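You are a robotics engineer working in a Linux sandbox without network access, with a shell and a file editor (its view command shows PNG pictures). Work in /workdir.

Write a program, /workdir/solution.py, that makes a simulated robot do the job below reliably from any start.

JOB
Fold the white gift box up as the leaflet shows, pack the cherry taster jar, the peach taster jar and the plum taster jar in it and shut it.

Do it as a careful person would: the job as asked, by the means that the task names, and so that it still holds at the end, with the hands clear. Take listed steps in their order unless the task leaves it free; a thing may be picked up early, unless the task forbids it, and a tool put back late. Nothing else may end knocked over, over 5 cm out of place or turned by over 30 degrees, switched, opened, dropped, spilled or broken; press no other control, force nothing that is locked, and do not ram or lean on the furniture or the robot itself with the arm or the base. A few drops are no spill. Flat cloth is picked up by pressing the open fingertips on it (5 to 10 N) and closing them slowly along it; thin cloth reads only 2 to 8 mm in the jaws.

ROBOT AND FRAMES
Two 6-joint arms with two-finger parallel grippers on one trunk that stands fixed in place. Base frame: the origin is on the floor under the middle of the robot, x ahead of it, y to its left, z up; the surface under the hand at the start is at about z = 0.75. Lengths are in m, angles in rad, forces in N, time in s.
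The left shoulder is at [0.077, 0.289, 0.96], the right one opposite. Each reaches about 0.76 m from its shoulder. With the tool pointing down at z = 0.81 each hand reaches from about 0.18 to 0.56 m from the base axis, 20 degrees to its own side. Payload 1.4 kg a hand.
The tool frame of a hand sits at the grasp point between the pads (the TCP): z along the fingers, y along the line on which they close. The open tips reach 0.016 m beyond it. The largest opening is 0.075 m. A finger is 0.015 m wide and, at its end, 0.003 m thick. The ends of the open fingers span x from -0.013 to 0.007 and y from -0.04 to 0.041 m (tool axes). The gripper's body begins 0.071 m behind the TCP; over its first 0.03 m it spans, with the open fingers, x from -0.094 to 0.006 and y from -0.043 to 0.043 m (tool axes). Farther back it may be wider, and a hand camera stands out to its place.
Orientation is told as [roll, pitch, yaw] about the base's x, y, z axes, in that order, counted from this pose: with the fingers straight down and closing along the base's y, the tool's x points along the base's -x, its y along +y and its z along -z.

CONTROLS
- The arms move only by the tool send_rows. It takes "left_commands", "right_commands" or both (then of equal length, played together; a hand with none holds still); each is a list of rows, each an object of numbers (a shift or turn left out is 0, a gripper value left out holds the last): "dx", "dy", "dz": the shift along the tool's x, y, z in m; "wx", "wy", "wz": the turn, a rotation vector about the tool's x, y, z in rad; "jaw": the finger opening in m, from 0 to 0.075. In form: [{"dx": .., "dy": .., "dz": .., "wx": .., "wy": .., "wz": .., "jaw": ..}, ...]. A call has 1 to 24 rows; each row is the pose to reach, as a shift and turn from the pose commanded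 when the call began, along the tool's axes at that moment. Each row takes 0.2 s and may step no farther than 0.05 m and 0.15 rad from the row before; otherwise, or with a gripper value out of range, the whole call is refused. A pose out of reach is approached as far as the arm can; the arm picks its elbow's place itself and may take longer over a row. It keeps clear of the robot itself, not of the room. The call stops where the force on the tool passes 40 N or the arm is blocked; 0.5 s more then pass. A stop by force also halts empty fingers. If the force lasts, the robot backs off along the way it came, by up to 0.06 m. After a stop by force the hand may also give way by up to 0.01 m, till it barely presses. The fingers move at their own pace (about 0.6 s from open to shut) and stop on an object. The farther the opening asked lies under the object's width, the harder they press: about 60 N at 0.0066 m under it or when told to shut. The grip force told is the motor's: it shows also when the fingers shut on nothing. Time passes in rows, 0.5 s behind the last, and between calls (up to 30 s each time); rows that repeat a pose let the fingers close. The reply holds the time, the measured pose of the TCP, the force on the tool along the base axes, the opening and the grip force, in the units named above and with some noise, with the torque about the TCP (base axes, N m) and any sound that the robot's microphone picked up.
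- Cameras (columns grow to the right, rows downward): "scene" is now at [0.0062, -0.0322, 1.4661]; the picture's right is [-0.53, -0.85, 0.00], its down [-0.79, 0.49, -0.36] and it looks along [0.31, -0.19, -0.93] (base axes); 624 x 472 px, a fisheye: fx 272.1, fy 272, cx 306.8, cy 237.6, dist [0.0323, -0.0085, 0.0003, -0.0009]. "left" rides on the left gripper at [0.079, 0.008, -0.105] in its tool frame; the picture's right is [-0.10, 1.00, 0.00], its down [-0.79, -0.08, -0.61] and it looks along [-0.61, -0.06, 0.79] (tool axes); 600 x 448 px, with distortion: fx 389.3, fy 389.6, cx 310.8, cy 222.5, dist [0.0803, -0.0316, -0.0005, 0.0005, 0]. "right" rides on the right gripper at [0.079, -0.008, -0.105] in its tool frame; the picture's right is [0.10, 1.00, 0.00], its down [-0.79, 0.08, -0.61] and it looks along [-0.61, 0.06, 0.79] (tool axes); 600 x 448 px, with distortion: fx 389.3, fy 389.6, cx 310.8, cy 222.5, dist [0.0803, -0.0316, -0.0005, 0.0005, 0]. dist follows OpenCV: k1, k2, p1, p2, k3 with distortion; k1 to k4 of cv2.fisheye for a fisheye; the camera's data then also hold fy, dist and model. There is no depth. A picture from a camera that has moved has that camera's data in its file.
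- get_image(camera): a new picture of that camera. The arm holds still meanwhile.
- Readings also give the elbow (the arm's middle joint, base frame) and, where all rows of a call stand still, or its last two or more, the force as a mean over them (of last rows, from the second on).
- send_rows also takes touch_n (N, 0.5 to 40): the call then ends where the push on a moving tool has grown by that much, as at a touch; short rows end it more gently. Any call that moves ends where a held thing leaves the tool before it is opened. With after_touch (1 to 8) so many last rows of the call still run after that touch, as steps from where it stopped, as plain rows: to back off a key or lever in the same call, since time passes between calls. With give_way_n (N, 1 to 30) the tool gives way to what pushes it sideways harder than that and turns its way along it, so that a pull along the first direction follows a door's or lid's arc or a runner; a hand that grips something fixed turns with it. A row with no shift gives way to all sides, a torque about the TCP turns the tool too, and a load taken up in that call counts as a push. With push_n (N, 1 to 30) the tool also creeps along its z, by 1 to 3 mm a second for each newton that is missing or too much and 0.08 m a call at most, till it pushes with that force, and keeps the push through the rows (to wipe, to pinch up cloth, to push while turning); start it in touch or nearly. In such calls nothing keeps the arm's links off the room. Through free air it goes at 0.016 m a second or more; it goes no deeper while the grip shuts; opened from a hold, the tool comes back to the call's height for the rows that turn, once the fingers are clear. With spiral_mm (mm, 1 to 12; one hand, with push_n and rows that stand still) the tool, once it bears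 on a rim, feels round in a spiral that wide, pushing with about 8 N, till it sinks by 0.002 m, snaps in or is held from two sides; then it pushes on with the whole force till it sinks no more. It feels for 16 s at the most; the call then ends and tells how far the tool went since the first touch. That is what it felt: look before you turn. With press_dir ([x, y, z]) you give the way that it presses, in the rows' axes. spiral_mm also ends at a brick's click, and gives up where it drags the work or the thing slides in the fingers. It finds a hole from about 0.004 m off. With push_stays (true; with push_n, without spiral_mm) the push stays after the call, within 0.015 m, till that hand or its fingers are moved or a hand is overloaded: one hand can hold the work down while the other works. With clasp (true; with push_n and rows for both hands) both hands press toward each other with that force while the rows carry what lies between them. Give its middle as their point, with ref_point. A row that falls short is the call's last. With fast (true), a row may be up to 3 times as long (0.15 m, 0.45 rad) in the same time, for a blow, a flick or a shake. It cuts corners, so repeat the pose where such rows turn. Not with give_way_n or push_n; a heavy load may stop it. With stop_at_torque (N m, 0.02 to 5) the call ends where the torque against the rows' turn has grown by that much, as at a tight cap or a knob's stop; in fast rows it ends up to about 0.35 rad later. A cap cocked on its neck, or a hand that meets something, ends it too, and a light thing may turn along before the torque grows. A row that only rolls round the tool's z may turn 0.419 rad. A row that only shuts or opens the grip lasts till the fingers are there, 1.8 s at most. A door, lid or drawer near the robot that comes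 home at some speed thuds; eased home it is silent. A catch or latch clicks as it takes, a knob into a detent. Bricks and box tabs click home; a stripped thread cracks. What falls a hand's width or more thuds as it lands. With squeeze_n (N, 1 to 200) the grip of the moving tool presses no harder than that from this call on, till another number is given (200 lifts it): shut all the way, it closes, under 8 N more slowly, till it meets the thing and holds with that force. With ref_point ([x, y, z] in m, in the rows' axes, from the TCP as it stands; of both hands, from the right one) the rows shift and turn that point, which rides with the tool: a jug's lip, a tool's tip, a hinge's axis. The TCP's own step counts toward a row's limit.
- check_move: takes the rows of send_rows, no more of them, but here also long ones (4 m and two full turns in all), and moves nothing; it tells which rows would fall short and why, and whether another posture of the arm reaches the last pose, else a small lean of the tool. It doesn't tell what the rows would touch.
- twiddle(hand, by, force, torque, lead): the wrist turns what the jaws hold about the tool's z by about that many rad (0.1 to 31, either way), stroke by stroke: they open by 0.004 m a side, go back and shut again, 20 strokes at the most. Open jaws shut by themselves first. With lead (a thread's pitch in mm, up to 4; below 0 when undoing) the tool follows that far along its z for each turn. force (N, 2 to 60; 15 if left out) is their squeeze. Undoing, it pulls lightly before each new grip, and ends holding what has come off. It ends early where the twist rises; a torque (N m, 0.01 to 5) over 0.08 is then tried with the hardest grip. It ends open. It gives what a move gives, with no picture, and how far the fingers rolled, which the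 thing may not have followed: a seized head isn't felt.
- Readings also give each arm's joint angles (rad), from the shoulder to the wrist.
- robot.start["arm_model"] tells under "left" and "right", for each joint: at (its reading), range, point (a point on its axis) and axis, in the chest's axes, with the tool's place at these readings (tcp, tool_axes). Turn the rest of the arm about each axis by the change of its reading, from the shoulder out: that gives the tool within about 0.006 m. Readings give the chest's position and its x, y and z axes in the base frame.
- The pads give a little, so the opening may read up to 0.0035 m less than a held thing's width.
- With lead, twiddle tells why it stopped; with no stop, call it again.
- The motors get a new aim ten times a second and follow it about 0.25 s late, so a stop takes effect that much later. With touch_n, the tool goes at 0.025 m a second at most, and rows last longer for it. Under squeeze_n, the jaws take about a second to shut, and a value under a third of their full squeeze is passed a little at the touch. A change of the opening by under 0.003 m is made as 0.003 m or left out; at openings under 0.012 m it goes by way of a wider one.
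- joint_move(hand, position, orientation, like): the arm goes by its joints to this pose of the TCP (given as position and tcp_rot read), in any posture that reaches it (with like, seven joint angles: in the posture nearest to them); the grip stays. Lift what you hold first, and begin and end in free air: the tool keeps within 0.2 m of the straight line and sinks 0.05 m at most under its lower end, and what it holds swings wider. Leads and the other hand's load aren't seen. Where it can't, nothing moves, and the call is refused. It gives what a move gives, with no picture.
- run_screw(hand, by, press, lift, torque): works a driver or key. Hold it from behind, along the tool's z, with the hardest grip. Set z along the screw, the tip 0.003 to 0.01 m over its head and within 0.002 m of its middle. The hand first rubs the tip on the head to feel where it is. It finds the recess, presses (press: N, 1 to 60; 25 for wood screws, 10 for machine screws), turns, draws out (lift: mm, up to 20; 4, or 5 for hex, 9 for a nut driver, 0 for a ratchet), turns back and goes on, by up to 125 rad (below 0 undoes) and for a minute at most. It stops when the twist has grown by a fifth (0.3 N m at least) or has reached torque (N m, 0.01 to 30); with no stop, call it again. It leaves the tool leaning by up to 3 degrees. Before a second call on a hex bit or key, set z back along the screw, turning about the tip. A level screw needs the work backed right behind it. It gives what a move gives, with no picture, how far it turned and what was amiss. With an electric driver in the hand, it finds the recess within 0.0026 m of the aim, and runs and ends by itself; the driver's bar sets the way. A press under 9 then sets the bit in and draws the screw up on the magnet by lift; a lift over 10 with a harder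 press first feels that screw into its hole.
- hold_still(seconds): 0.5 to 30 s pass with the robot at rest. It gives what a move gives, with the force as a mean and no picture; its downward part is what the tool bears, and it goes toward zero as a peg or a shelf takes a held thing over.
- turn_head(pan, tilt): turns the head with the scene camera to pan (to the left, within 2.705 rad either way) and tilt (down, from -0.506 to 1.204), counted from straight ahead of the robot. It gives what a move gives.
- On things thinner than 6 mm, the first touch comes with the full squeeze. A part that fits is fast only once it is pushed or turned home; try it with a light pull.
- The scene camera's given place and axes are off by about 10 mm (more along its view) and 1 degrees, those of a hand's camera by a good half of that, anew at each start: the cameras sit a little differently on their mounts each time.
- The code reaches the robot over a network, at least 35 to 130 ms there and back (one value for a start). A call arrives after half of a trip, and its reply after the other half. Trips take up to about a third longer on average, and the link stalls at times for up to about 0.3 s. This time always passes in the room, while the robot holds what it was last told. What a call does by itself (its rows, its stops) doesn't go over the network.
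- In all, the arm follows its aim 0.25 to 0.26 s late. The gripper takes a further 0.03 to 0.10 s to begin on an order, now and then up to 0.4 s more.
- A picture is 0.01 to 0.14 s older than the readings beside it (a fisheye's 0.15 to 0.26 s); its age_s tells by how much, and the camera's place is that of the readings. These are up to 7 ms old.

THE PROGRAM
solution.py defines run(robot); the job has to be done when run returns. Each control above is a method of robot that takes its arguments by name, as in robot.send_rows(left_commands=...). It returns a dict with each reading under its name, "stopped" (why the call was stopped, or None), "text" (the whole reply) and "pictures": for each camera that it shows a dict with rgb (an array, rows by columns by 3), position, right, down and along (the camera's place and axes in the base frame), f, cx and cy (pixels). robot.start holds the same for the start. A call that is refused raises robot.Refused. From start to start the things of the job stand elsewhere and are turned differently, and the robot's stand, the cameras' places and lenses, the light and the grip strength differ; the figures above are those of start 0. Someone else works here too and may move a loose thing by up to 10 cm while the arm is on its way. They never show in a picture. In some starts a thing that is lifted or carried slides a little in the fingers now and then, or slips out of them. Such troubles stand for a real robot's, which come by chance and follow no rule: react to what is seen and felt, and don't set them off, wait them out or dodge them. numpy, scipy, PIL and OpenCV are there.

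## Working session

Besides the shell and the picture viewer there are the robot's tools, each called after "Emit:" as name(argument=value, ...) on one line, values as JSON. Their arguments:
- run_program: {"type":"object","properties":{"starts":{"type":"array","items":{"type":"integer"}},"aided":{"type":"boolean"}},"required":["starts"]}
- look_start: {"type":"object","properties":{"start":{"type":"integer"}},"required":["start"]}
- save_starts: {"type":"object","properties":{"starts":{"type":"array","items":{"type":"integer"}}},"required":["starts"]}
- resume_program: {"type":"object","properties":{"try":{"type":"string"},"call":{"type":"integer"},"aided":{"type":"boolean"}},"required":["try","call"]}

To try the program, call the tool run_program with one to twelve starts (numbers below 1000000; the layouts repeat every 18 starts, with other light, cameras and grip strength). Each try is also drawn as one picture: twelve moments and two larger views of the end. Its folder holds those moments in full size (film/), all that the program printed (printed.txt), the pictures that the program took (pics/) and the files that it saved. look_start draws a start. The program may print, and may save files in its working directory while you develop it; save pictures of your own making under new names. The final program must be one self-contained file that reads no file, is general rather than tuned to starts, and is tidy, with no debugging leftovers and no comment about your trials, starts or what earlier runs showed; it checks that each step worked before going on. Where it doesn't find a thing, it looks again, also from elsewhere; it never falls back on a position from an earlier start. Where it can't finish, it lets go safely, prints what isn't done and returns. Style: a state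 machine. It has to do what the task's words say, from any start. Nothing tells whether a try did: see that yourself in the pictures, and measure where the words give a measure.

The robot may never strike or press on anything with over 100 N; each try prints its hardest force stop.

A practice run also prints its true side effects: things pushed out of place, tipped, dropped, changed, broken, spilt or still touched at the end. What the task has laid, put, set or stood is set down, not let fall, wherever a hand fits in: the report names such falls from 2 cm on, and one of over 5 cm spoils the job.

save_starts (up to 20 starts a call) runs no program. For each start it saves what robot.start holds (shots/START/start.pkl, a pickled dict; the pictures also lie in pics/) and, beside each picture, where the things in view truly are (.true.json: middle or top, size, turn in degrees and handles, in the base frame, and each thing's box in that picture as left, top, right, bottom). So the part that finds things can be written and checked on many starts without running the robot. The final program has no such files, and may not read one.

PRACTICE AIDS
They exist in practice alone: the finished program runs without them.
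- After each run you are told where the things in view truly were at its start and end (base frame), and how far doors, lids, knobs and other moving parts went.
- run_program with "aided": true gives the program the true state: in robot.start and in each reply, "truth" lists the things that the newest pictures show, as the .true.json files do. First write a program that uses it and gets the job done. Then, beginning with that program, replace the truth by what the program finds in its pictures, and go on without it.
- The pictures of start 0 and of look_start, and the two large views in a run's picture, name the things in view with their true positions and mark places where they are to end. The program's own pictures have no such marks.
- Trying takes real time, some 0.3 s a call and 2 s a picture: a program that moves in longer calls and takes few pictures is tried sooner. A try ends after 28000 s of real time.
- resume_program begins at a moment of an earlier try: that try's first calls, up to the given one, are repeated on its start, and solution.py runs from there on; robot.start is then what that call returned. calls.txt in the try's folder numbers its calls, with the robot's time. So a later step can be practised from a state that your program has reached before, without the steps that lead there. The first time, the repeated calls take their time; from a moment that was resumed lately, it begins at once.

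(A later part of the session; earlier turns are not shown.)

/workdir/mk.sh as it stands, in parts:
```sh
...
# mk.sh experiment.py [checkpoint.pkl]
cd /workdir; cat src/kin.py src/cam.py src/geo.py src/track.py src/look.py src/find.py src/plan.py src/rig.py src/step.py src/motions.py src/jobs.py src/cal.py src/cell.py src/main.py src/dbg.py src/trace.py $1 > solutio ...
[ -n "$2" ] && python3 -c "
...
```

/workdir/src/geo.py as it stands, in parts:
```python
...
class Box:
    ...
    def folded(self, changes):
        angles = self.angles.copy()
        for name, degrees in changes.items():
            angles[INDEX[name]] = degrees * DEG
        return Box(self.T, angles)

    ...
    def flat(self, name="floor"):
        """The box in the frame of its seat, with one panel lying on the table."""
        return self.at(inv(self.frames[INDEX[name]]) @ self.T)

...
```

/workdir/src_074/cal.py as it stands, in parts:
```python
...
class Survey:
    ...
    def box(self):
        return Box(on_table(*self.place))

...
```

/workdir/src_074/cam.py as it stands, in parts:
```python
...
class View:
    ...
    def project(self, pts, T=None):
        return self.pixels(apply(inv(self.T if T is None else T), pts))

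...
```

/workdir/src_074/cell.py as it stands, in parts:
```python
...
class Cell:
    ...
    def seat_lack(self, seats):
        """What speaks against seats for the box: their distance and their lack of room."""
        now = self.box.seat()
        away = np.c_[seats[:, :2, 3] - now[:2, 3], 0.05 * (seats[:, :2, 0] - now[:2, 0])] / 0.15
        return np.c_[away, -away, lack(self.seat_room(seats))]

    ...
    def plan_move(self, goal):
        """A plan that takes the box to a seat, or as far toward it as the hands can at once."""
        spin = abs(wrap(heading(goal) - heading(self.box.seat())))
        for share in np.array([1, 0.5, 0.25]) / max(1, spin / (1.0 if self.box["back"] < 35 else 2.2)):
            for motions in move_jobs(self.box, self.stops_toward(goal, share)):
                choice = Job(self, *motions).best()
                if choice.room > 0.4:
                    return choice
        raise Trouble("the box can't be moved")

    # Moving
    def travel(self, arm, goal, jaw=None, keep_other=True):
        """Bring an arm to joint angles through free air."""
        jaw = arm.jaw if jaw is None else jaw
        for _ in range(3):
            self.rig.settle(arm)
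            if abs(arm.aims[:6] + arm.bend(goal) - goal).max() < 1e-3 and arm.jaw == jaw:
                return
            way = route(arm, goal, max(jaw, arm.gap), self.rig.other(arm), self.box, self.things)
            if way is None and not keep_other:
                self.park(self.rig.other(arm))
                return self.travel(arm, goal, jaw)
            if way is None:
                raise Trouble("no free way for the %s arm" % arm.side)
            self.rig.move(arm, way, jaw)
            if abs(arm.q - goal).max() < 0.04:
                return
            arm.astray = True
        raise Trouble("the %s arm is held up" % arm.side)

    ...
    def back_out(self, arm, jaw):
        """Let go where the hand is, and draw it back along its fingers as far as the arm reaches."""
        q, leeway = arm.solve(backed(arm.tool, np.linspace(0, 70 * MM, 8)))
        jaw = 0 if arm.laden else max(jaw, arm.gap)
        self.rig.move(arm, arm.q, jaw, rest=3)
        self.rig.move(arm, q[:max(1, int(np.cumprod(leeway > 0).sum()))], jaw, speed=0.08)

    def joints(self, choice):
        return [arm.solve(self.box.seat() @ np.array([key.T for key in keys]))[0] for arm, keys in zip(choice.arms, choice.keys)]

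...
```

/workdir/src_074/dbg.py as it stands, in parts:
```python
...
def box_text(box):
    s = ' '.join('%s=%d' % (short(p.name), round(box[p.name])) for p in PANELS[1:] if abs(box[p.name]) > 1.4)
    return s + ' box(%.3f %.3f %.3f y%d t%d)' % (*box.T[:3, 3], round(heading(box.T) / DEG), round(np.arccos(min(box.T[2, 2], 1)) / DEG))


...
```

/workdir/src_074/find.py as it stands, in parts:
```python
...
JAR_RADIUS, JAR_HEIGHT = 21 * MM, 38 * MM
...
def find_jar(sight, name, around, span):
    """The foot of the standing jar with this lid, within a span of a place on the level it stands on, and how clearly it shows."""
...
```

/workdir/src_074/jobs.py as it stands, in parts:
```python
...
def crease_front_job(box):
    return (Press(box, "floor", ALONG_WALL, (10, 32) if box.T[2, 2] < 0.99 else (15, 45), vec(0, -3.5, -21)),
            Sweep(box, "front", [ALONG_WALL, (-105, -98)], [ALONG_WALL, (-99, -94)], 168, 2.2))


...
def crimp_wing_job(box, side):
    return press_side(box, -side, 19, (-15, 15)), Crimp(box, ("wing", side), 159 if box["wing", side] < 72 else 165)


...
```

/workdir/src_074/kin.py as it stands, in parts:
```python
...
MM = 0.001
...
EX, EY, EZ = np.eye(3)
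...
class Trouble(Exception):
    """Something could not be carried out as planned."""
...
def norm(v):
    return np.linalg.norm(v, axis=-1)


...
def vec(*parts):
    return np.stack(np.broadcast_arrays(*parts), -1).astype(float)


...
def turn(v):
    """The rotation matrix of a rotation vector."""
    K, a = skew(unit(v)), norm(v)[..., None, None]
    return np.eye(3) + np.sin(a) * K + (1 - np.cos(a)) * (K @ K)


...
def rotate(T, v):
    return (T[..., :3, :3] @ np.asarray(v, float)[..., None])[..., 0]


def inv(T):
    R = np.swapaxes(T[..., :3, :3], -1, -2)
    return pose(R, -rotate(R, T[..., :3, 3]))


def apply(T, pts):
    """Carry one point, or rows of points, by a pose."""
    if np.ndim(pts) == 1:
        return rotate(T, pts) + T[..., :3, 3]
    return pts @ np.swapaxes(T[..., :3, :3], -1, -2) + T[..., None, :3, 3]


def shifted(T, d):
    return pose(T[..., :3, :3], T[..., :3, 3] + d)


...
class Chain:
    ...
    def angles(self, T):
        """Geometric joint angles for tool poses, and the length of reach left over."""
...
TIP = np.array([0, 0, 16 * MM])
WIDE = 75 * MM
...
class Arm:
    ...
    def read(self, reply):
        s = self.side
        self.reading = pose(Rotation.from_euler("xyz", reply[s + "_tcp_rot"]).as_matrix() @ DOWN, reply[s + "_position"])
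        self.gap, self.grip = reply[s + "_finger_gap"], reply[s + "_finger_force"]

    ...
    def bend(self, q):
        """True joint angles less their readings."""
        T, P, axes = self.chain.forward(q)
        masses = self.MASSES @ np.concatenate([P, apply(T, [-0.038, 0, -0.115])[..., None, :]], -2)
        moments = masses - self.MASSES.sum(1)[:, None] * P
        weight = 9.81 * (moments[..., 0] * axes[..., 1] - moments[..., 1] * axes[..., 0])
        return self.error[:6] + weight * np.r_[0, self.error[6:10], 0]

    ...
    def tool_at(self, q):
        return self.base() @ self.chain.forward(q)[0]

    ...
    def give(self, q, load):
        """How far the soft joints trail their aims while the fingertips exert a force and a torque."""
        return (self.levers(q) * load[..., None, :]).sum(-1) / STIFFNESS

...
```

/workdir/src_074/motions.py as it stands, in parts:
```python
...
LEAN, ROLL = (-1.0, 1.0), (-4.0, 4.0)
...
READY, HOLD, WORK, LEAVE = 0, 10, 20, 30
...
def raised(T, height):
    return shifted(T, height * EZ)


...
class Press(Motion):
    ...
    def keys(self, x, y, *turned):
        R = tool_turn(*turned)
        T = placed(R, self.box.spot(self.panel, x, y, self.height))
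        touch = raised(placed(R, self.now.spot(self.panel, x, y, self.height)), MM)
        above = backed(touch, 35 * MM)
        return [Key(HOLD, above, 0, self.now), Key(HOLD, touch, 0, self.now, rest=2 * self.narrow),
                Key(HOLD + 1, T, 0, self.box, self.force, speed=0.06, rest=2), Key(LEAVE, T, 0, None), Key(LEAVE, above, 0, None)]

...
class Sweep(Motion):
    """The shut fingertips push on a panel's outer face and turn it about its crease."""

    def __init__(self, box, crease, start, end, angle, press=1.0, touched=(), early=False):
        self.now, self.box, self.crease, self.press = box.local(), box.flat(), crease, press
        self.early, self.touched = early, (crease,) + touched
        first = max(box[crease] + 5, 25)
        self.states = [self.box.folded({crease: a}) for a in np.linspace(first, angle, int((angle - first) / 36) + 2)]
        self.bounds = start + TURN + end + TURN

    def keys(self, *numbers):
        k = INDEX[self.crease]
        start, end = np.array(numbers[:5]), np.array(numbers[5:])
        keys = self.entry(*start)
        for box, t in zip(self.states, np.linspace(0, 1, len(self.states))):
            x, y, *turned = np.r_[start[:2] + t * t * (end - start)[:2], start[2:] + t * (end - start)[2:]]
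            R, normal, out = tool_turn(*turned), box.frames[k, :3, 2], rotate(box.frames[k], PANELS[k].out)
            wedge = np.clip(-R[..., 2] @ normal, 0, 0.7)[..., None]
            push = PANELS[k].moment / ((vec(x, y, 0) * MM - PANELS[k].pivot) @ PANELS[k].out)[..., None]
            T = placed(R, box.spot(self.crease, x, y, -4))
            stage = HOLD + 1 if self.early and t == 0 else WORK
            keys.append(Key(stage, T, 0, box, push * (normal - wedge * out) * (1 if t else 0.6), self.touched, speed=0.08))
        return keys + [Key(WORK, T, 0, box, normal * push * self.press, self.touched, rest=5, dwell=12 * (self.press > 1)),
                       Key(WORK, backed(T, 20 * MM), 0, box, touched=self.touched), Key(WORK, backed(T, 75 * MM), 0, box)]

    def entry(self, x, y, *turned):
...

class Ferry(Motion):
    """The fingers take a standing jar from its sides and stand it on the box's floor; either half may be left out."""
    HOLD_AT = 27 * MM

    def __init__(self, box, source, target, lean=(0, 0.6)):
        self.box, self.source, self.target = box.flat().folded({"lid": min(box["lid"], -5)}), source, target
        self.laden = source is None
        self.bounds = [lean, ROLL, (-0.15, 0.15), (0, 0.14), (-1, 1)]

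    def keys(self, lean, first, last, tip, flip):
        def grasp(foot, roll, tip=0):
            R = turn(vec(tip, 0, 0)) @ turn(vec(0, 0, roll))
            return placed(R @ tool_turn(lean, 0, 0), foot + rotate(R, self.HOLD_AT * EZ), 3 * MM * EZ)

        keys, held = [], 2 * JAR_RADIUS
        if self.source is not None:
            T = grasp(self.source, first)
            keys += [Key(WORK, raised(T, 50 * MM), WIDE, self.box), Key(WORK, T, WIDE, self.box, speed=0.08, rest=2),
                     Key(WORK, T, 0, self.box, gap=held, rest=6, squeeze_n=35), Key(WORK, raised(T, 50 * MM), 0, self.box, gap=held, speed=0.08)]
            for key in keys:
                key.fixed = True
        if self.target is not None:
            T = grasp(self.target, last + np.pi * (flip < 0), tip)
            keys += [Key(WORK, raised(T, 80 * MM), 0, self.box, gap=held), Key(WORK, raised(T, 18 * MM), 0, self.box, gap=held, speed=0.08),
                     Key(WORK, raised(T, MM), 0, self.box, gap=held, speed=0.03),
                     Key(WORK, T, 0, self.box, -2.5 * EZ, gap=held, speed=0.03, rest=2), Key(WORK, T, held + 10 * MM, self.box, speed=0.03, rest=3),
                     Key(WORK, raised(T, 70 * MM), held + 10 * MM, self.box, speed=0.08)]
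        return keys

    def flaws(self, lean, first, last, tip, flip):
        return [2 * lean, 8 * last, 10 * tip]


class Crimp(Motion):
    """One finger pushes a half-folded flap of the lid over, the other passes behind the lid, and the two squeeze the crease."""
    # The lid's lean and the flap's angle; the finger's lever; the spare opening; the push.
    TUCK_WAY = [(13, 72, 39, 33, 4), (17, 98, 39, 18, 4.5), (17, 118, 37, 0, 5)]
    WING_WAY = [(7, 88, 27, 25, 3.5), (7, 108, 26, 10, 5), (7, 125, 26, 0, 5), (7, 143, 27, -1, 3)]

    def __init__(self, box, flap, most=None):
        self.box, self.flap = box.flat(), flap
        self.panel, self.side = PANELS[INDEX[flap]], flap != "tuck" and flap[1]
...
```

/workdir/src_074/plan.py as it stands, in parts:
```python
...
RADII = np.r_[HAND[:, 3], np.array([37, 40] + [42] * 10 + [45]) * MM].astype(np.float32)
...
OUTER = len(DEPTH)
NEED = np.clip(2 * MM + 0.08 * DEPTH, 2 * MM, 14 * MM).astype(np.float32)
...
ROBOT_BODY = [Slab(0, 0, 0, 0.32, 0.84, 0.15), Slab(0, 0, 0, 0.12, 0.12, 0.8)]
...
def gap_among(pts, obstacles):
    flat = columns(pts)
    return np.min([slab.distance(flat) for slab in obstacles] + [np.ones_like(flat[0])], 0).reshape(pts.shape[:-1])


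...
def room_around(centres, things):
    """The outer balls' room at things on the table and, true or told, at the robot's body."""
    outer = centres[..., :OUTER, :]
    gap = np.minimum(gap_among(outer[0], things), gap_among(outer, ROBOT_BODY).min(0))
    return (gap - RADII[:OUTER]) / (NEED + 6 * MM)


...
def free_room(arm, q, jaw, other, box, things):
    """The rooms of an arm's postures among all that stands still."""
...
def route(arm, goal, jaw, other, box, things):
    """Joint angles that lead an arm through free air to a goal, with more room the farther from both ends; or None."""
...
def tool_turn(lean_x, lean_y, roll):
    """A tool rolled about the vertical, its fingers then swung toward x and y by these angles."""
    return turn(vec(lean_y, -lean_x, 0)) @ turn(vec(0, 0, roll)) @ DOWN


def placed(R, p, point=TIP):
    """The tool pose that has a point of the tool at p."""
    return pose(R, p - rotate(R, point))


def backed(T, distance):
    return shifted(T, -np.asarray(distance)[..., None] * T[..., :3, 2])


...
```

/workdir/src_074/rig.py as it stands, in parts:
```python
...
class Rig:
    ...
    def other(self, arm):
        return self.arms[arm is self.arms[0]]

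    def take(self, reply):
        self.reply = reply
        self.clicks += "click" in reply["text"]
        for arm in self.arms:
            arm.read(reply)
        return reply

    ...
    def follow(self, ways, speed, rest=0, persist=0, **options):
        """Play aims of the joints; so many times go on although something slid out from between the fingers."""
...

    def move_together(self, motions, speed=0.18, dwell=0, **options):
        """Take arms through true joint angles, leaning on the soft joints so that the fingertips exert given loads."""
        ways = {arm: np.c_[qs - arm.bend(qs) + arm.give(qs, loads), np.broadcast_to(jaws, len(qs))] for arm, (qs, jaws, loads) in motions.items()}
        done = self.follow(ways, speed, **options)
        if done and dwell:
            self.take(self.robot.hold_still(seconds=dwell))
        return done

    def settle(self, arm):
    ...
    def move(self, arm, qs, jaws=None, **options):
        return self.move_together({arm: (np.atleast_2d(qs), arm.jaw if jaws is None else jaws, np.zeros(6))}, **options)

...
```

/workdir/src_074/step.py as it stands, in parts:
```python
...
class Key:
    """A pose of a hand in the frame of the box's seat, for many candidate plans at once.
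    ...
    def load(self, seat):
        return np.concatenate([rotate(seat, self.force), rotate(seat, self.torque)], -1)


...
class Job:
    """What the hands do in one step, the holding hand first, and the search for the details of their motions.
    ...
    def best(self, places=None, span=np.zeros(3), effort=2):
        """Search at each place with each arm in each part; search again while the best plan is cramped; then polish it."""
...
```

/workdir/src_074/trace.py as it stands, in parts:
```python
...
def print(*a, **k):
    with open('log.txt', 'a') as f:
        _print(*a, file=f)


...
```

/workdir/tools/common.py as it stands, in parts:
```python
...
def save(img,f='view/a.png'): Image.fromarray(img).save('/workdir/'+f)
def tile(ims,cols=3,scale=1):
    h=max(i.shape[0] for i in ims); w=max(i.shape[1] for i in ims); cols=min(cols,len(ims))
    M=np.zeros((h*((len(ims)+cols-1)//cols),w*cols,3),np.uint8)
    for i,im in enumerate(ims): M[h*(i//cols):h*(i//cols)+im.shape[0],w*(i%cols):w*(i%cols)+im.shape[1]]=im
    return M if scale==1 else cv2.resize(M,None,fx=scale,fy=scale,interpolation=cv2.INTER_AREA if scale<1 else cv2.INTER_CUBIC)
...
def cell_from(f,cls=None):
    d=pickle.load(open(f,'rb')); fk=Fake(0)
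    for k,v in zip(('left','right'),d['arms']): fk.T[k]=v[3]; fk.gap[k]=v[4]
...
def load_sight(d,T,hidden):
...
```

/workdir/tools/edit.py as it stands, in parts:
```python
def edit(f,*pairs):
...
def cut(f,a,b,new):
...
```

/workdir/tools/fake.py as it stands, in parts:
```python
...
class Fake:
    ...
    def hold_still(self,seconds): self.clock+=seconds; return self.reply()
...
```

```bash
cd /workdir && sed -n '/^class Arm/,$p' src/kin.py; grep -n "STIFFNESS =" src/kin.py; for s in 3 4 8 12; do W=120 python3 tools/log.py 074 $s -v | grep -A4 'do Ferry' | grep -E '^[0-9]+ +\. ' | sed -E 's/\|.*//' | awk '{printf "%s %s %s; ", $3,$4,$6} END {print ""}' | cut -c1-900; done
```

```text
class Arm:
    """One arm: its readings, and how its true pose differs from them."""
    # Joint offsets (6), sag of the four loaded joints (4), lean (2) and shift (3) of the base, camera mount (6).
    USUAL = np.r_[np.zeros(6), 0.0012, 0.001, 0.008, 0.01, 0, -0.019, np.zeros(9)]
    SPREAD = np.r_[0.008, 0.01, 0.01, 0.06, 0.04, 0.04, 0.0007, 0.0007, 0.004, 0.004,
                   0.006, 0.006, 0.02, 0.012, 0.012, 0.012, 0.012, 0.012, 0.004, 0.004, 0.006]
    # What each joint carries, in kg lumped at the joints and at the hand's middle.
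    MASSES = np.triu(np.tile([0, 0.6, 1.1, 0.5, 0.5, 0, 1.2], (6, 1)))

    def __init__(self, start, side):
        self.side, self.chain = side, Chain(start, side)
        self.error = self.USUAL.copy()
        self.read(start)
        self.aim, self.jaw = self.reading, self.gap
        self.lens = View(start["pictures"][side])
        self.nominal_mount = inv(self.reading) @ self.lens.T
        self.astray = self.laden = False

    def read(self, reply):
        s = self.side
        self.reading = pose(Rotation.from_euler("xyz", reply[s + "_tcp_rot"]).as_matrix() @ DOWN, reply[s + "_position"])
        self.gap, self.grip = reply[s + "_finger_gap"], reply[s + "_finger_force"]

    def base(self):
        R, foot = turn(np.r_[self.error[10:12], 0]), self.chain.point[0]
        return pose(R, foot - R @ foot + self.error[12:15])

    def bend(self, q):
        """True joint angles less their readings."""
        T, P, axes = self.chain.forward(q)
        masses = self.MASSES @ np.concatenate([P, apply(T, [-0.038, 0, -0.115])[..., None, :]], -2)
        moments = masses - self.MASSES.sum(1)[:, None] * P
        weight = 9.81 * (moments[..., 0] * axes[..., 1] - moments[..., 1] * axes[..., 0])
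        return self.error[:6] + weight * np.r_[0, self.error[6:10], 0]

    def true_joints(self, reading):
        q = self.chain.inverse(reading)[0]
        return q + self.bend(q)

    def tool_at(self, q):
        return self.base() @ self.chain.forward(q)[0]

    @property
    def q(self):
        return self.true_joints(self.reading)

    @property
    def aims(self):
        return np.r_[self.chain.inverse(self.aim)[0], self.jaw]

    @property
    def tool(self):
        return self.tool_at(self.q)

    @property
    def mount(self):
        return self.nominal_mount @ pose(turn(self.error[15:18]), self.error[18:])

    def camera(self, read):
        """The true pose of the hand's camera, from the pose that comes with a picture."""
        return self.tool_at(self.true_joints(read @ inv(self.nominal_mount))) @ self.mount

    def solve(self, T):
        """True joint angles for true tool poses, and their least distance from a limit (below 0: out of reach)."""
        q, spare = self.chain.inverse(inv(self.base()) @ T)
        return q, np.minimum(self.leeway(q), 10 * spare - 0.05)

    def leeway(self, q):
        offset = self.error[:6]
        return np.minimum(q - self.chain.lo - np.maximum(offset, 0), self.chain.hi + np.minimum(offset, 0) - q).min(-1)

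    def levers(self, q):
        """How each joint moves and turns the fingertips."""
        T, points, axes = self.chain.forward(q)
        return np.concatenate([np.cross(axes, apply(T, TIP)[..., None, :] - points), axes], -1)

    def give(self, q, load):
        """How far the soft joints trail their aims while the fingertips exert a force and a torque."""
        return (self.levers(q) * load[..., None, :]).sum(-1) / STIFFNESS

    def push(self):
        """The force that the fingertips exert, from how far the joints trail their aims."""
        q = self.chain.inverse(self.reading)[0]
        trust = 1 / np.array([0.6, 0.8, 0.6, 0.1, 0.1, 0.1])
        torque = STIFFNESS * (self.chain.inverse(self.aim)[0] - q)
        return np.linalg.lstsq(self.levers(q)[:, :3] * trust[:, None], torque * trust, rcond=None)[0]
168:STIFFNESS = np.array([80.0, 80, 80, 10, 10, 10])
r 84,256,24 0,0,-1; r 86,255,21 0,0,0; r 89,253,62 0,0,3; r -51,-5,37 0,0,0; r -52,-4,20 0,0,0; r -52,-5,19 0,0,-3; r -51,-5,17 0,0,1; r 128,187,22 0,0,-1; r 128,187,20 0,0,0; r 132,185,62 0,0,3; r -3,-6,36 0,0,0; r -3,-6,19 0,0,0; r -3,-6,19 0,0,-3; r -3,-6,20 0,0,-1; r 170,120,22 0,0,-2; r 172,119,20 0,0,-1; r 174,119,65 0,0,2; r 46,-7,37 0,0,-1; r 47,-6,20 0,0,0; r 48,-6,18 0,0,-3; r 47,-5,17 0,0,0; 
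r 166,171,21 -2,0,-2; r 167,170,20 -1,0,-1; r 169,168,64 -1,0,1; r -46,-5,31 0,0,1; r -49,-5,20 0,0,0; r -49,-6,19 -1,0,-3; r -48,-6,15 0,0,1; r 252,190,21 -1,0,-1; r 253,190,21 -1,0,-1; r 254,189,65 -1,0,1; r 2,-6,32 0,0,1; r 3,-6,20 -1,0,-1; r 3,-6,20 -1,0,-3; r 0,-5,20 -1,0,-1; 
r -130,151,23 0,0,-1; r -129,153,20 0,0,-1; r -127,155,61 0,0,2; r -51,-3,37 0,0,0; r -53,-4,20 0,0,0; r -52,-3,19 0,0,-3; r -53,-3,18 0,0,0; r 53,239,21 0,0,0; r 55,238,18 0,0,0; r 57,238,59 0,0,3; r -1,-5,37 0,0,-1; r -2,-4,20 0,0,0; r 0,-4,16 0,0,-2; r -1,-4,15 0,0,1; r 66,321,21 0,0,-1; r 66,320,21 0,0,-1; r 67,320,68 0,0,0; r 39,-5,36 0,0,0; r 39,-4,19 0,0,0; r 40,-4,18 0,0,-3; r 38,-4,19 0,0,-1; 
l 105,-200,17 1,0,-1; l 104,-200,11 1,1,0; l 105,-200,54 1,1,0; l -50,-10,32 1,1,0; l -52,-10,14 0,1,1; l -56,-10,10 0,1,0; l -53,-9,12 1,1,1; l 151,-131,23 0,0,0; l 149,-129,18 0,0,0; l 148,-130,62 -1,0,2; l -4,-5,38 1,0,-2; l -5,-5,21 1,0,-2; l -8,-6,16 0,0,-2; l -5,-4,17 0,0,0; r 105,168,21 0,0,-1; r 105,168,20 0,0,-1; r 110,166,62 0,0,2; r 32,-5,37 0,0,-1; r 32,-5,20 0,0,-1; r 33,-5,18 0,0,-2; r 33,-5,18 0,0,0; 
```

```bash
cd /workdir && cat tools/jarset.py | head -40; cat /tmp/a.py; OMP_NUM_THREADS=1 python3 tools/jarset.py 074.3 074.4 074.8 074.12 2>&1 | tail -3
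```

```text
exec(open('/workdir/tools/common.py').read())
def jar_views(run,st):
    d=f'/workdir/runs/{run}_start{st}'; f=d+'/log.txt' if os.path.exists(d+'/log.txt') else d+'/printed.txt'
    calls=[(int(l.split()[0]),float(l.split()[1])) for l in open(d+'/calls.txt') if 'get_image' in l]
    cps=numbered(d+'/cp*.pkl'); num=lambda g:int(re.findall(r'\d+',os.path.basename(g))[0])
    L=open(f).read().split('\n'); g=[l for l in L if ' cal ' in l][0]
    gs=np.array([list(map(float,l.split('ERR')[1].split()[:2])) for l in L if ' look3' in l and 'ERR' in l]); gauge=np.r_[np.median(gs,0)*MM,0]
    out=[]; state=None
    for l in L:
        m=re.match(r'(\d+) -- (\w+) n(\d+) ?(\w*)',l)
        if m: state,n0,name=m[2],int(m[3]),m[4]
        m2=re.match(r'(\d+) jar (\w+) .*true \[\[(.*)\]\]',l); m3=re.match(r'(\d+) do Ferry',l) if state=='PLACE_JAR' else None
        if not (m2 or m3): continue
        t=int((m2 or m3)[1]); cp=[c for c in cps if num(c)<=n0][-1]
        ns=[n for n,tt in calls if n>n0 and tt<t+1]
        n=ns[-1] if m2 else ns[-2]
        pf=pic_file(run,st,n); cam=os.path.basename(pf)[:-4].split('_')[1]
        if cam=='scene': continue
        c=cell_from(cp); arm=c.arms[cam=='right']; v=loadpic(pf); T=arm.camera(v.T)
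        if m2: true=np.array(eval(m2[3]))+gauge-[0,0,0.019]
        else:
            tr=np.array(TRUE[name+' taster jar']['centre'])+gauge; rel=apply(inv(arm.tool),tr); true=apply(T@inv(arm.mount),rel)-[0,0,0.019]
        tool=T@inv(arm.mount); q=arm.solve(tool)[0]
        out.append(dict(tag=f'{run}.{st}.{n}',kind='held' if m3 else state[:4],name=name,sight=Sight(v,T,np.c_[balls(arm,q,0.041 if m3 else 0.075 if state=='PICK_JAR' else 0.052),RADII]),true=true,tool=tool))
    return out
if __name__=='__main__' and len(sys.argv)>1:
    S=[v for a in sys.argv[1:] for v in jar_views(*a.split('.'))]
    pickle.dump([dict(v,sight=(v['sight'].view.__dict__,v['sight'].T,v['sight'].hidden>0)) for v in S],open('/tmp/jars.pkl','wb')); print(len(S))
exec(open('/workdir/tools/common.py').read())
S=pickle.load(open('/tmp/jars.pkl','rb'))
for v in S:
    s=load_sight(*v['sight']); sc,f=find_jar(s,v['name'],v['true']+[.004,.004,0],0.035)
    others=[find_jar(s,n,v['true'],0.035)[0] for n in LIDS if n!=v['name']]
    e=rotate(inv(v['tool']),f-v['true'])*1000
    if sc<0.7 or norm(e)>3.5 or v['kind']=='held': print(v['tag'],v['kind'],v['name'],'%.2f'%sc,'err %.0f %.0f'%tuple(e[:2]),'oth %.2f'%max(others),(apply(inv(v['tool']),v['true']+[0,0,.027])*1000).round() if v['kind']=='held' else '')
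    n=ns[-1] if m2 else ns[-2]
                        ~~^^^^
IndexError: list index out of range
```

```bash
cd /workdir && sed -i 's/ns=\[n for n,tt in calls if n>n0 and tt<t+1\]/ns=[n for n,tt in calls if n>n0 and tt<t+2.5]\n        if len(ns)<(1 if m2 else 2): print("skip",st,l[:40]); continue/' tools/jarset.py && OMP_NUM_THREADS=1 python3 tools/jarset.py 074.3 074.4 074.8 074.12 2>&1 | tail -4; OMP_NUM_THREADS=1 python3 /tmp/a.py
```

```text
51
074.3.485 held cherry 0.06 err 3 0 oth 0.27 [1. 1. 4.]
074.3.500 held peach 0.09 err -1 -0 oth 0.00 [2. 1. 5.]
074.3.516 held plum 0.50 err -4 0 oth 0.00 [1. 0. 4.]
074.4.556 held cherry 0.00 err -5 -1 oth 0.00 [-6. -1.  6.]
074.4.574 held peach 0.00 err -5 -1 oth 0.00 [9. 1. 4.]
074.8.514 held cherry 0.61 err -1 2 oth 0.03 [ 0. -2.  6.]
074.8.524 PICK peach 0.18 err -7 -4 oth 0.00 
074.8.567 PICK peach 0.50 err -3 -1 oth 0.00 
074.8.573 held peach 0.16 err -4 1 oth 0.00 [ 3. -1.  3.]
074.8.583 PICK plum 1.09 err -6 -1 oth 0.22 
074.8.585 PICK plum 1.02 err -5 -2 oth 0.24 
074.8.591 held plum 1.13 err -5 -1 oth 0.15 [8. 1. 4.]
074.12.521 PICK cherry 1.07 err -6 -4 oth 0.31 
074.12.527 held cherry 0.30 err -2 -0 oth 0.08 [-1. -0. -4.]
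074.12.534 PLAC cherry 0.56 err -5 -0 oth 0.39 
074.12.536 PICK peach 0.40 err -3 -2 oth 0.00 
074.12.540 SEEK peach 1.07 err 3 1 oth 0.00 
074.12.549 PICK peach 0.33 err -5 -2 oth 0.01 
074.12.554 SEEK peach 1.09 err 3 2 oth 0.00 
074.12.563 PICK peach 0.34 err -4 -2 oth 0.00 
074.12.567 SEEK peach 1.11 err 3 2 oth 0.00 
074.12.576 PICK peach 0.42 err -4 -2 oth 0.00 
074.12.580 SEEK peach 1.11 err 3 1 oth 0.00 
074.12.589 PICK peach 0.39 err -5 -2 oth 0.00 
074.12.604 PICK peach 0.39 err -5 -3 oth 0.01 
074.12.619 PICK peach 0.50 err -3 -0 oth 0.05 
074.12.625 held peach 0.00 err 1 6 oth 0.07 [ 3. -1.  2.]
074.12.632 PLAC peach 0.78 err -3 1 oth 0.00 
074.12.656 held plum 0.24 err -7 -2 oth 0.00 [ 4. -0.  4.]
074.12.663 PLAC plum 0.62 err -4 0 oth 0.06 
```

```bash
cd /workdir && cat > /tmp/a.py <<'EOF'
exec(open('/workdir/tools/common.py').read())
S=pickle.load(open('/tmp/jars.pkl','rb')); ims=[]
for v in S:
    if v['kind']!='held': continue
    s=load_sight(*v['sight']); s.hidden[:]=0; sc,f=find_jar(s,v['name'],v['true']+[.004,.004,0],0.035)
    e=rotate(inv(v['tool']),f-v['true'])*1000
    print(v['tag'],v['kind'],v['name'],'%.2f'%sc,'err %.0f %.0f'%tuple(e[:2]),(apply(inv(v['tool']),v['true']+[0,0,.027])*1000).round(),(apply(inv(v['tool']),f+[0,0,.027])*1000).round())
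    im=s.view.rgb.copy(); ring=np.linspace(0,6.28,40)
    for p,col in ((f,(0,255,0)),(v['true'],(0,128,255))):
        for u in s.view.project(p+vec(.021*np.cos(ring),.021*np.sin(ring),.038),s.T): cv2.circle(im,tuple(u.round().astype(int)),1,col,-1)
    c=s.view.project((f+[0,0,.03])[None],s.T)[0].astype(int); ims.append(im[max(c[1]-120,0):c[1]+120,c[0]-120:c[0]+120])
save(tile(ims,6))
EOF
OMP_NUM_THREADS=1 python3 /tmp/a.py
```

```text
074.3.485 held cherry 0.06 err 3 0 [1. 1. 4.] [4. 1. 4.]
074.3.500 held peach 0.09 err -1 -0 [2. 1. 5.] [0. 1. 6.]
074.3.516 held plum 0.50 err -4 0 [1. 0. 4.] [-2.  1.  5.]
074.4.556 held cherry 0.00 err -5 -1 [-6. -1.  6.] [-11.  -2.   8.]
074.4.574 held peach 0.00 err -5 -1 [9. 1. 4.] [3. 1. 5.]
074.8.514 held cherry 0.61 err -1 2 [ 0. -2.  6.] [-1.  0.  7.]
074.8.573 held peach 0.16 err -4 1 [ 3. -1.  3.] [-1. -0.  4.]
074.8.591 held plum 1.15 err -5 -1 [8. 1. 4.] [3. 1. 5.]
074.12.527 held cherry 0.30 err -2 -0 [-1. -0. -4.] [-3. -1. -3.]
074.12.625 held peach 0.00 err 1 6 [ 3. -1.  2.] [3. 5. 2.]
074.12.656 held plum 0.24 err -7 -2 [ 4. -0.  4.] [-3. -2.  6.]
```

View /workdir/view/a.png

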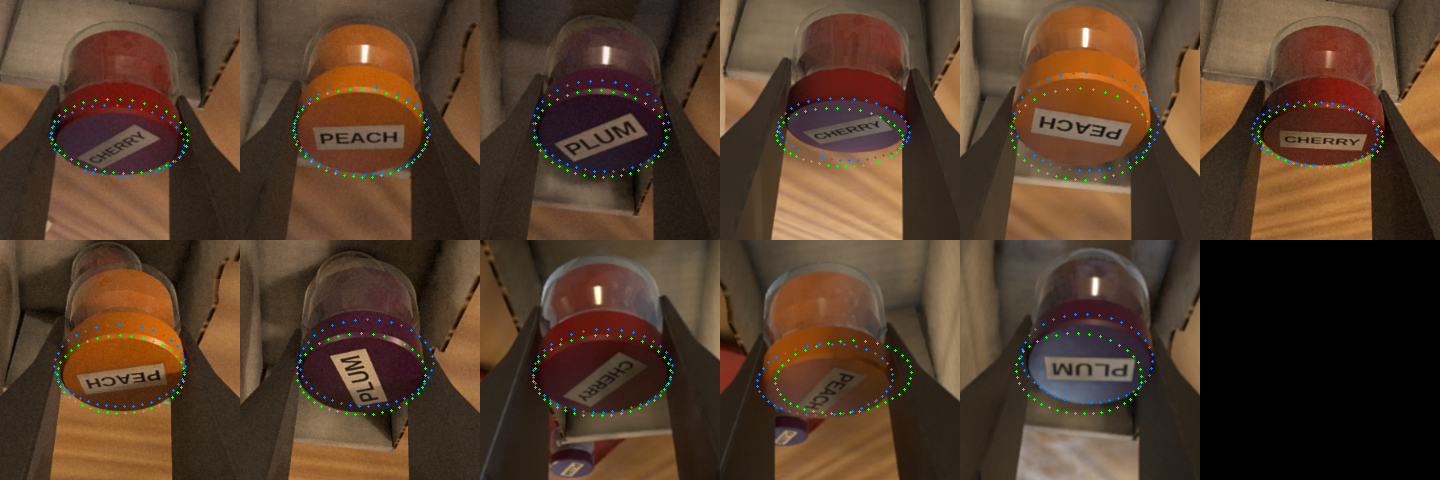

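```bash
cd /workdir && grep -h -E "TEXT|no free|held up" runs/074_start{3,4,8,12}/log.txt | grep -v -E "click|left the tool" | cut -c1-260 | head -24; sed -n 362,364p runs/074_start8/calls.txt | cut -c1-250
```

```text
859 TEXT n362 left hand out of reach, approached as far as the arm can: row 12 (row 12: the arm would meet the robot's body; short by 0.017 m and 0.087 rad)
860 TEXT n364 left hand out of reach, approached as far as the arm can: row 1 (row 1: the arm would meet the robot's body; short by 0.022 m and 0.105 rad)
862 TEXT n366 left hand out of reach, approached as far as the arm can: row 1 (row 1: the arm would meet the robot's body; short by 0.022 m and 0.105 rad)
inspect: the left arm is held up
inspect: no free way for the right arm
fold: no free way for the left arm
fold: no free way for the left arm
165 TEXT n59 left hand out of reach, approached as far as the arm can: row 14 (row 14: the arm would meet the other arm; short by 0.004 m and 0.017 rad)
170 TEXT n61 stopped in row 6 (right hand): the force on the tool passed its limit at 40 N (the readings are from after the stop); the commanded pose is now the measured one F [-5.4, 0.9, 2.1] [0.1, 0.4, 0.5]
415 TEXT n173 stopped in row 24 (right hand): the force on the tool passed its limit at 40 N (the readings are from after the stop); the commanded pose is now the measured one F [-2.7, 0.7, -0.6] [2.2, 0.6, 3.1]
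813 TEXT n326 left hand out of reach, approached as far as the arm can: row 9 (row 9: the arm would meet the robot's body; short by 0.005 m and 0.0 rad)
362 859.2 s send_rows
363 860.0 s joint_move
364 860.7 s send_rows
```

```bash
cd /workdir && ls runs/074_start8 | grep -v -E '^(cp|look|moved)' | tr '\n' ' '; grep -n -B6 -A3 "TEXT n362" runs/074_start8/log.txt | cut -c1-170; grep -B3 -A1 "no free" runs/074_start8/log.txt | cut -c1-150;  grep -B5 -A3 "TEXT n173\|TEXT n59" runs/074_start12/log.txt | cut -c1-190
```

```text
calls.txt film film.png log.txt pics printed.txt solution.py 241-843    . l 32,-54,25 F 0,0,-2 g2 | F=86 B=72 lfe=92 lbe=90 rfe=93 rbe=86 (347 211 y128 t0)
242-847    . l 32,-53,25 F 0,0,-2 g2 | F=86 B=86 lfe=92 lbe=90 rfe=92 rbe=85 rO=24 (347 211 y128 t0)
243-849    . l 31,-54,24 F 0,0,-1 g26 | F=86 B=86 lfe=92 lbe=90 rfe=92 rbe=85 rO=24 (347 211 y128 t0)
244-850    . l 32,-57,85 F 0,0,1 g26 | F=86 B=86 lfe=92 lbe=90 rfe=92 rbe=85 rO=24 (347 211 y128 t0)
245-850 -- INSPECT n359 
246-850 look1 sh0.96 F=88 B=86 L=2 TK=-2 rfe=93 rbe=78 rO=23 rI=1 lfe=97 lbe=92 lI=2 box(0.352 0.216 0.749 y128 t1) ERR 5 5 y-0.4 rbe-7 lfe+5 cpu 1
247:859 TEXT n362 left hand out of reach, approached as far as the arm can: row 12 (row 12: the arm would meet the robot's body; short by 0.017 m and 0.087 rad)
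248-860 TEXT n364 left hand out of reach, approached as far as the arm can: row 1 (row 1: the arm would meet the robot's body; short by 0.022 m and 0.105 rad)
249-862 TEXT n366 left hand out of reach, approached as far as the arm can: row 1 (row 1: the arm would meet the robot's body; short by 0.022 m and 0.105 rad)
250-inspect: the left arm is held up
1180    . r 86,61,192 F 1,1,2 g26 | F=89 B=91 lfe=90 lbe=90 lO=90 lT=80 lI=99 (357 86 y-179 t0)
1180 -- INSPECT n494 
1180 look1 sh0.62 F=90 B=90 rfe=90 rbe=90 rW=2 rO=90 rT=86 rI=94 lfe=90 lbe=90 lO=90 lT=86 lI=94 box(0.363 0.087 0.750 y176 t0) ERR 6 1 y-5.1 rT+4 lT+
inspect: no free way for the right arm
1180 -- RECOVER n495 
--
1631 -- PLAN n700 
1631 plan crease the right wing: l cost 25 room 0.51 cpu 3 
1631 -- FOLD n700 crease the right wing
fold: no free way for the left arm
1641 -- RECOVER n701 
--
1653 -- PLAN n708 
1653 plan crease the right wing: l cost 25 room 0.54 cpu 2 
1653 -- FOLD n708 crease the right wing
fold: no free way for the left arm
1663 -- RECOVER n709 
129 cal  box(0.474 0.139 0.750 y-50 t0) |  (473 141 y-50 t0)
129 -- PLAN n55 
129 plan lift the floor off the table: r cost 2 room 1.29 cpu 14 -> (0.40 0.07 24)
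129 -- RESEAT n55 
162 do Drag+Drag r -0.11 -0.09 -0.03 0.13 3.19 -0.01 0.09 3.16 -0.02 0.10 0.09 -0.00 -0.03 0.02 -0.00 -0.03 0.47 0.14 -0.87
165 TEXT n59 left hand out of reach, approached as far as the arm can: row 14 (row 14: the arm would meet the other arm; short by 0.004 m and 0.017 rad)
168    . l -31,94,2 F 1,0,-7 g0 |  (473 141 y-50 t0)
170 TEXT n61 stopped in row 6 (right hand): the force on the tool passed its limit at 40 N (the readings are from after the stop); the commanded pose is now the measured one F [-5.4, 0.9, 2.
170    . l -33,86,11 F 0,0,0 g0 |  (473 141 y-47 t0)
--
394 plan raise the back wall: r cost 5 room 0.78 cpu 3 
394 -- FOLD n166 raise the back wall
403 do Press+Sweep r -73 -30 -0.05 0.38 0.14 89 195 -0.28 -0.98 -0.29 -34 249 -0.52 -1.00 -0.16 0.41 0.06 0.28
404    . r -73,-27,25 F 0,0,0 g0 | F=42 B=9 (412 59 y16 t9)
406    . r -77,-39,1 F 0,1,-18 g0 | F=42 B=9 (412 58 y16 t0)
415 TEXT n173 stopped in row 24 (right hand): the force on the tool passed its limit at 40 N (the readings are from after the stop); the commanded pose is now the measured one F [-2.7, 0.7, 
415    . l -9,14,178 F 0,0,0 g0 | F=42 B=79 L=4 lO=3 (414 54 y14 t22)
416    . l -8,15,178 F 0,0,0 g0 | F=42 B=79 L=4 lO=3 (414 54 y14 t22)
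419    . r -76,-36,9 F 0,0,0 g0 | F=42 B=60 L=3 (420 49 y9 t18)
```

```bash
cd /workdir && cat > /tmp/e.py <<'EOF'
exec(open('/workdir/tools/edit.py').read())
# trim
edit('kin.py','''        self.astray = self.laden = False
''','''        self.astray, self.laden, self.trim = False, False, np.zeros(6)
''')
edit('rig.py','''    def move_together(self, motions, speed=0.18, dwell=0, **options):''','''    def move_together(self, motions, speed=0.18, dwell=0, exact=False, **options):''',
'''        ways = {arm: np.c_[qs - arm.bend(qs) + arm.give(qs, loads), np.broadcast_to(jaws, len(qs))] for arm, (qs, jaws, loads) in motions.items()}
        done = self.follow(ways, speed, **options)
        if done and dwell:
            self.take(self.robot.hold_still(seconds=dwell))
        return done
''','''        ways = {arm: np.c_[qs - arm.bend(qs) + arm.give(qs, loads) + arm.trim, np.broadcast_to(jaws, len(qs))]
                for arm, (qs, jaws, loads) in motions.items()}
        done = self.follow(ways, speed, **options)
        if done and dwell:
            self.take(self.robot.hold_still(seconds=dwell))
        for arm in motions if done and exact else ():
            self.home_in(arm, motions[arm][0][-1])
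        return done

    def home_in(self, arm, q):
        """Add to an arm's aims what friction keeps its joints short of some angles."""
        miss = lambda: norm(apply(arm.tool_at(q), TIP) - apply(arm.tool, TIP))
        for _ in range(3):
            if 1.5 * MM < miss() < 14 * MM:
                arm.trim = arm.trim + q - arm.q
                self.move(arm, q, rest=1)
        if miss() > 8 * MM:
            raise Trouble("the %s hand meets something" % arm.side)
''')
edit('cell.py','''        jaw = arm.jaw if jaw is None else jaw
        for _ in range(3):''','''        jaw, arm.trim = arm.jaw if jaw is None else jaw, np.zeros(6)
        for _ in range(3):''',
'''        jaw = 0 if arm.laden else max(jaw, arm.gap)
''','''        jaw, arm.trim = 0 if arm.laden else max(jaw, arm.gap), np.zeros(6)
''','0.05 * (seats[:, :2, 0] - now[:2, 0])','0.22 * (seats[:, :2, 0] - now[:2, 0])',
'''as far toward it as the hands can at once."""''','''as far toward it as the hands can at once; or None."""''',
'''        raise Trouble("the box can't be moved")
''','')
edit('motions.py','Key(HOLD, touch, 0, self.now, rest=2 * self.narrow)','Key(HOLD, touch, 0, self.now, rest=int(self.narrow), exact=self.narrow)',
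'''        return keys + [Key(WORK, T, 0, box, normal * push * self.press, self.touched, rest=5, dwell=12 * (self.press > 1)),
                       Key(WORK, backed(T, 20 * MM), 0, box, touched=self.touched), Key(WORK, backed(T, 75 * MM), 0, box)]
''','''        if self.crease == "back":
            away = [Key(WORK, key.T, 0, key.box, touched=key.touched) for key in keys[-2::-1]]
        else:
            away = [Key(WORK, backed(T, 20 * MM), 0, box, touched=self.touched), Key(WORK, backed(T, 75 * MM), 0, box)]
        return keys + [Key(WORK, T, 0, box, normal * push * self.press, self.touched, rest=5, dwell=12 * (self.press > 1))] + away
''','''    """The shut fingertips push on a panel's outer face and turn it about its crease."""''',
'''    """The shut fingertips push on a panel's outer face and turn it about its crease; the long lid they also lead back."""''')
cut('motions.py','class Ferry','class Crimp','''class Ferry(Motion):
    """The fingers take a standing jar from its sides and stand it on the box's floor; either half may be left out.

    The jar is lowered a little aside of its place, clear of its neighbour, and then moved up to it.
    """
    HOLD_AT, PAD = 27 * MM, vec(-3, 0, 3) * MM

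    def __init__(self, box, source, target, aside=0, lean=(0, 0.6), opening=WIDE):
        self.box, self.source, self.target = box.flat().folded({"lid": min(box["lid"], -5)}), source, target
        self.laden, self.aside, self.opening = source is None, aside, opening
        self.bounds = [lean, ROLL, (-0.15, 0.15), (0, 0.14), (-1, 1)]

    def keys(self, lean, first, last, tip, flip):
        def grasp(foot, roll, tip=0):
            R = turn(vec(tip, 0, 0)) @ turn(vec(0, 0, roll))
            return placed(R @ tool_turn(lean, 0, 0), foot + rotate(R, self.HOLD_AT * EZ), self.PAD)

        keys, held = [], 2 * JAR_RADIUS
        holding = lambda T, *force, **pace: Key(WORK, T, 0, self.box, *force, gap=held, **pace)
        if self.source is not None:
            T = grasp(self.source, first)
            keys += [Key(WORK, raised(T, 50 * MM), self.opening, self.box), Key(WORK, T, self.opening, self.box, speed=0.08, rest=1, exact=True),
                     holding(T, rest=6, squeeze_n=40), holding(raised(T, 50 * MM), speed=0.08)]
            for key in keys:
                key.fixed = True
        if self.target is not None:
            T = grasp(self.target, last + np.pi * (flip < 0), tip)
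            beside = shifted(T, self.aside * EX)
            keys += [holding(raised(beside, 80 * MM)), holding(raised(beside, 48 * MM), speed=0.08, rest=1, exact=True),
                     holding(raised(beside, 6 * MM), speed=0.04, rest=1, exact=True), holding(raised(T, 4 * MM), speed=0.03, rest=1, exact=True),
                     holding(T, -2.5 * EZ, speed=0.03, rest=2), Key(WORK, T, held + 10 * MM, self.box, speed=0.03, rest=3),
                     Key(WORK, raised(T, 70 * MM), held + 10 * MM, self.box, speed=0.08)]
        return keys

    def flaws(self, lean, first, last, tip, flip):
        return [2 * lean, 8 * last, 10 * tip]


''')
edit('jobs.py','(10, 32) if box.T[2, 2] < 0.99 else (15, 45)','(12, 32)','159 if box["wing", side] < 72 else 165','152 if box["wing", side] < 76 else 160')
edit('plan.py','''    """The outer balls' room at things on the table and, true or told, at the robot's body."""
    outer = centres[..., :OUTER, :]
    gap = np.minimum(gap_among(outer[0], things), gap_among(outer, ROBOT_BODY).min(0))
    return (gap - RADII[:OUTER]) / (NEED + 6 * MM)
''','''    """The outer balls' room at things on the table and, true or told, at the robot's body."""
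    outer = centres[..., :OUTER, :]
    gap = np.minimum(gap_among(outer[0], things), gap_among(outer, ROBOT_BODY).min(0))
    return (gap - RADII[:OUTER]) / (NEED + 6 * MM)
''')
EOF
python3 /tmp/e.py; grep -n "class Trouble" -A2 src/*.py | head -3; cat > /tmp/a.py <<'EOF'
exec(open('/workdir/tools/common.py').read())
c=cell_from('/workdir/runs/074_start8/cp700.pkl'); print(box_text(c.box))
for k in range(4):
    ch=Job(c,*crimp_wing_job(c.box,1)).best(); arm=ch.arms[0]; q=c.joints(ch)[0][0]
    t=time.time(); ok=[route(arm,q,arm.gap,c.rig.other(arm),c.box,c.things) is not None for _ in range(4)]
    print(arm.side,'%.2f'%ch.room,ok,'%.1f'%(time.time()-t),'gap',arm.gap,'ends',free_room(arm,np.array([arm.q,q]),arm.gap,c.rig.other(arm),c.box,c.things).min(1),free_room(arm,np.array([arm.q,q]),0,c.rig.other(arm),c.box,c.things).min(1))
EOF
OMP_NUM_THREADS=1 python3 /tmp/a.py
```

```text
src/kin.py:20:class Trouble(Exception):
src/kin.py-21-    """Something could not be carried out as planned."""
src/kin.py-22-
F=91 B=90 L=5 TK=68 rfe=107 rbe=111 rW=66 rO=89 rT=86 rI=94 lfe=89 lbe=90 lW=67 lO=90 lT=86 lI=94 box(0.407 0.085 0.749 y-117 t0)
left 0.52 [False, False, False, False] 4.7 gap 0.0749 ends [ 8.699 -0.177] [9.707 3.751]
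left 0.51 [True, True, False, False] 3.7 gap 0.0749 ends [ 8.699 -0.177] [9.707 3.75 ]
left 0.51 [True, False, False, True] 3.9 gap 0.0749 ends [ 8.699 -0.177] [9.707 3.751]
left 0.51 [False, False, False, True] 4.3 gap 0.0749 ends [ 8.699 -0.177] [9.707 3.751]
```

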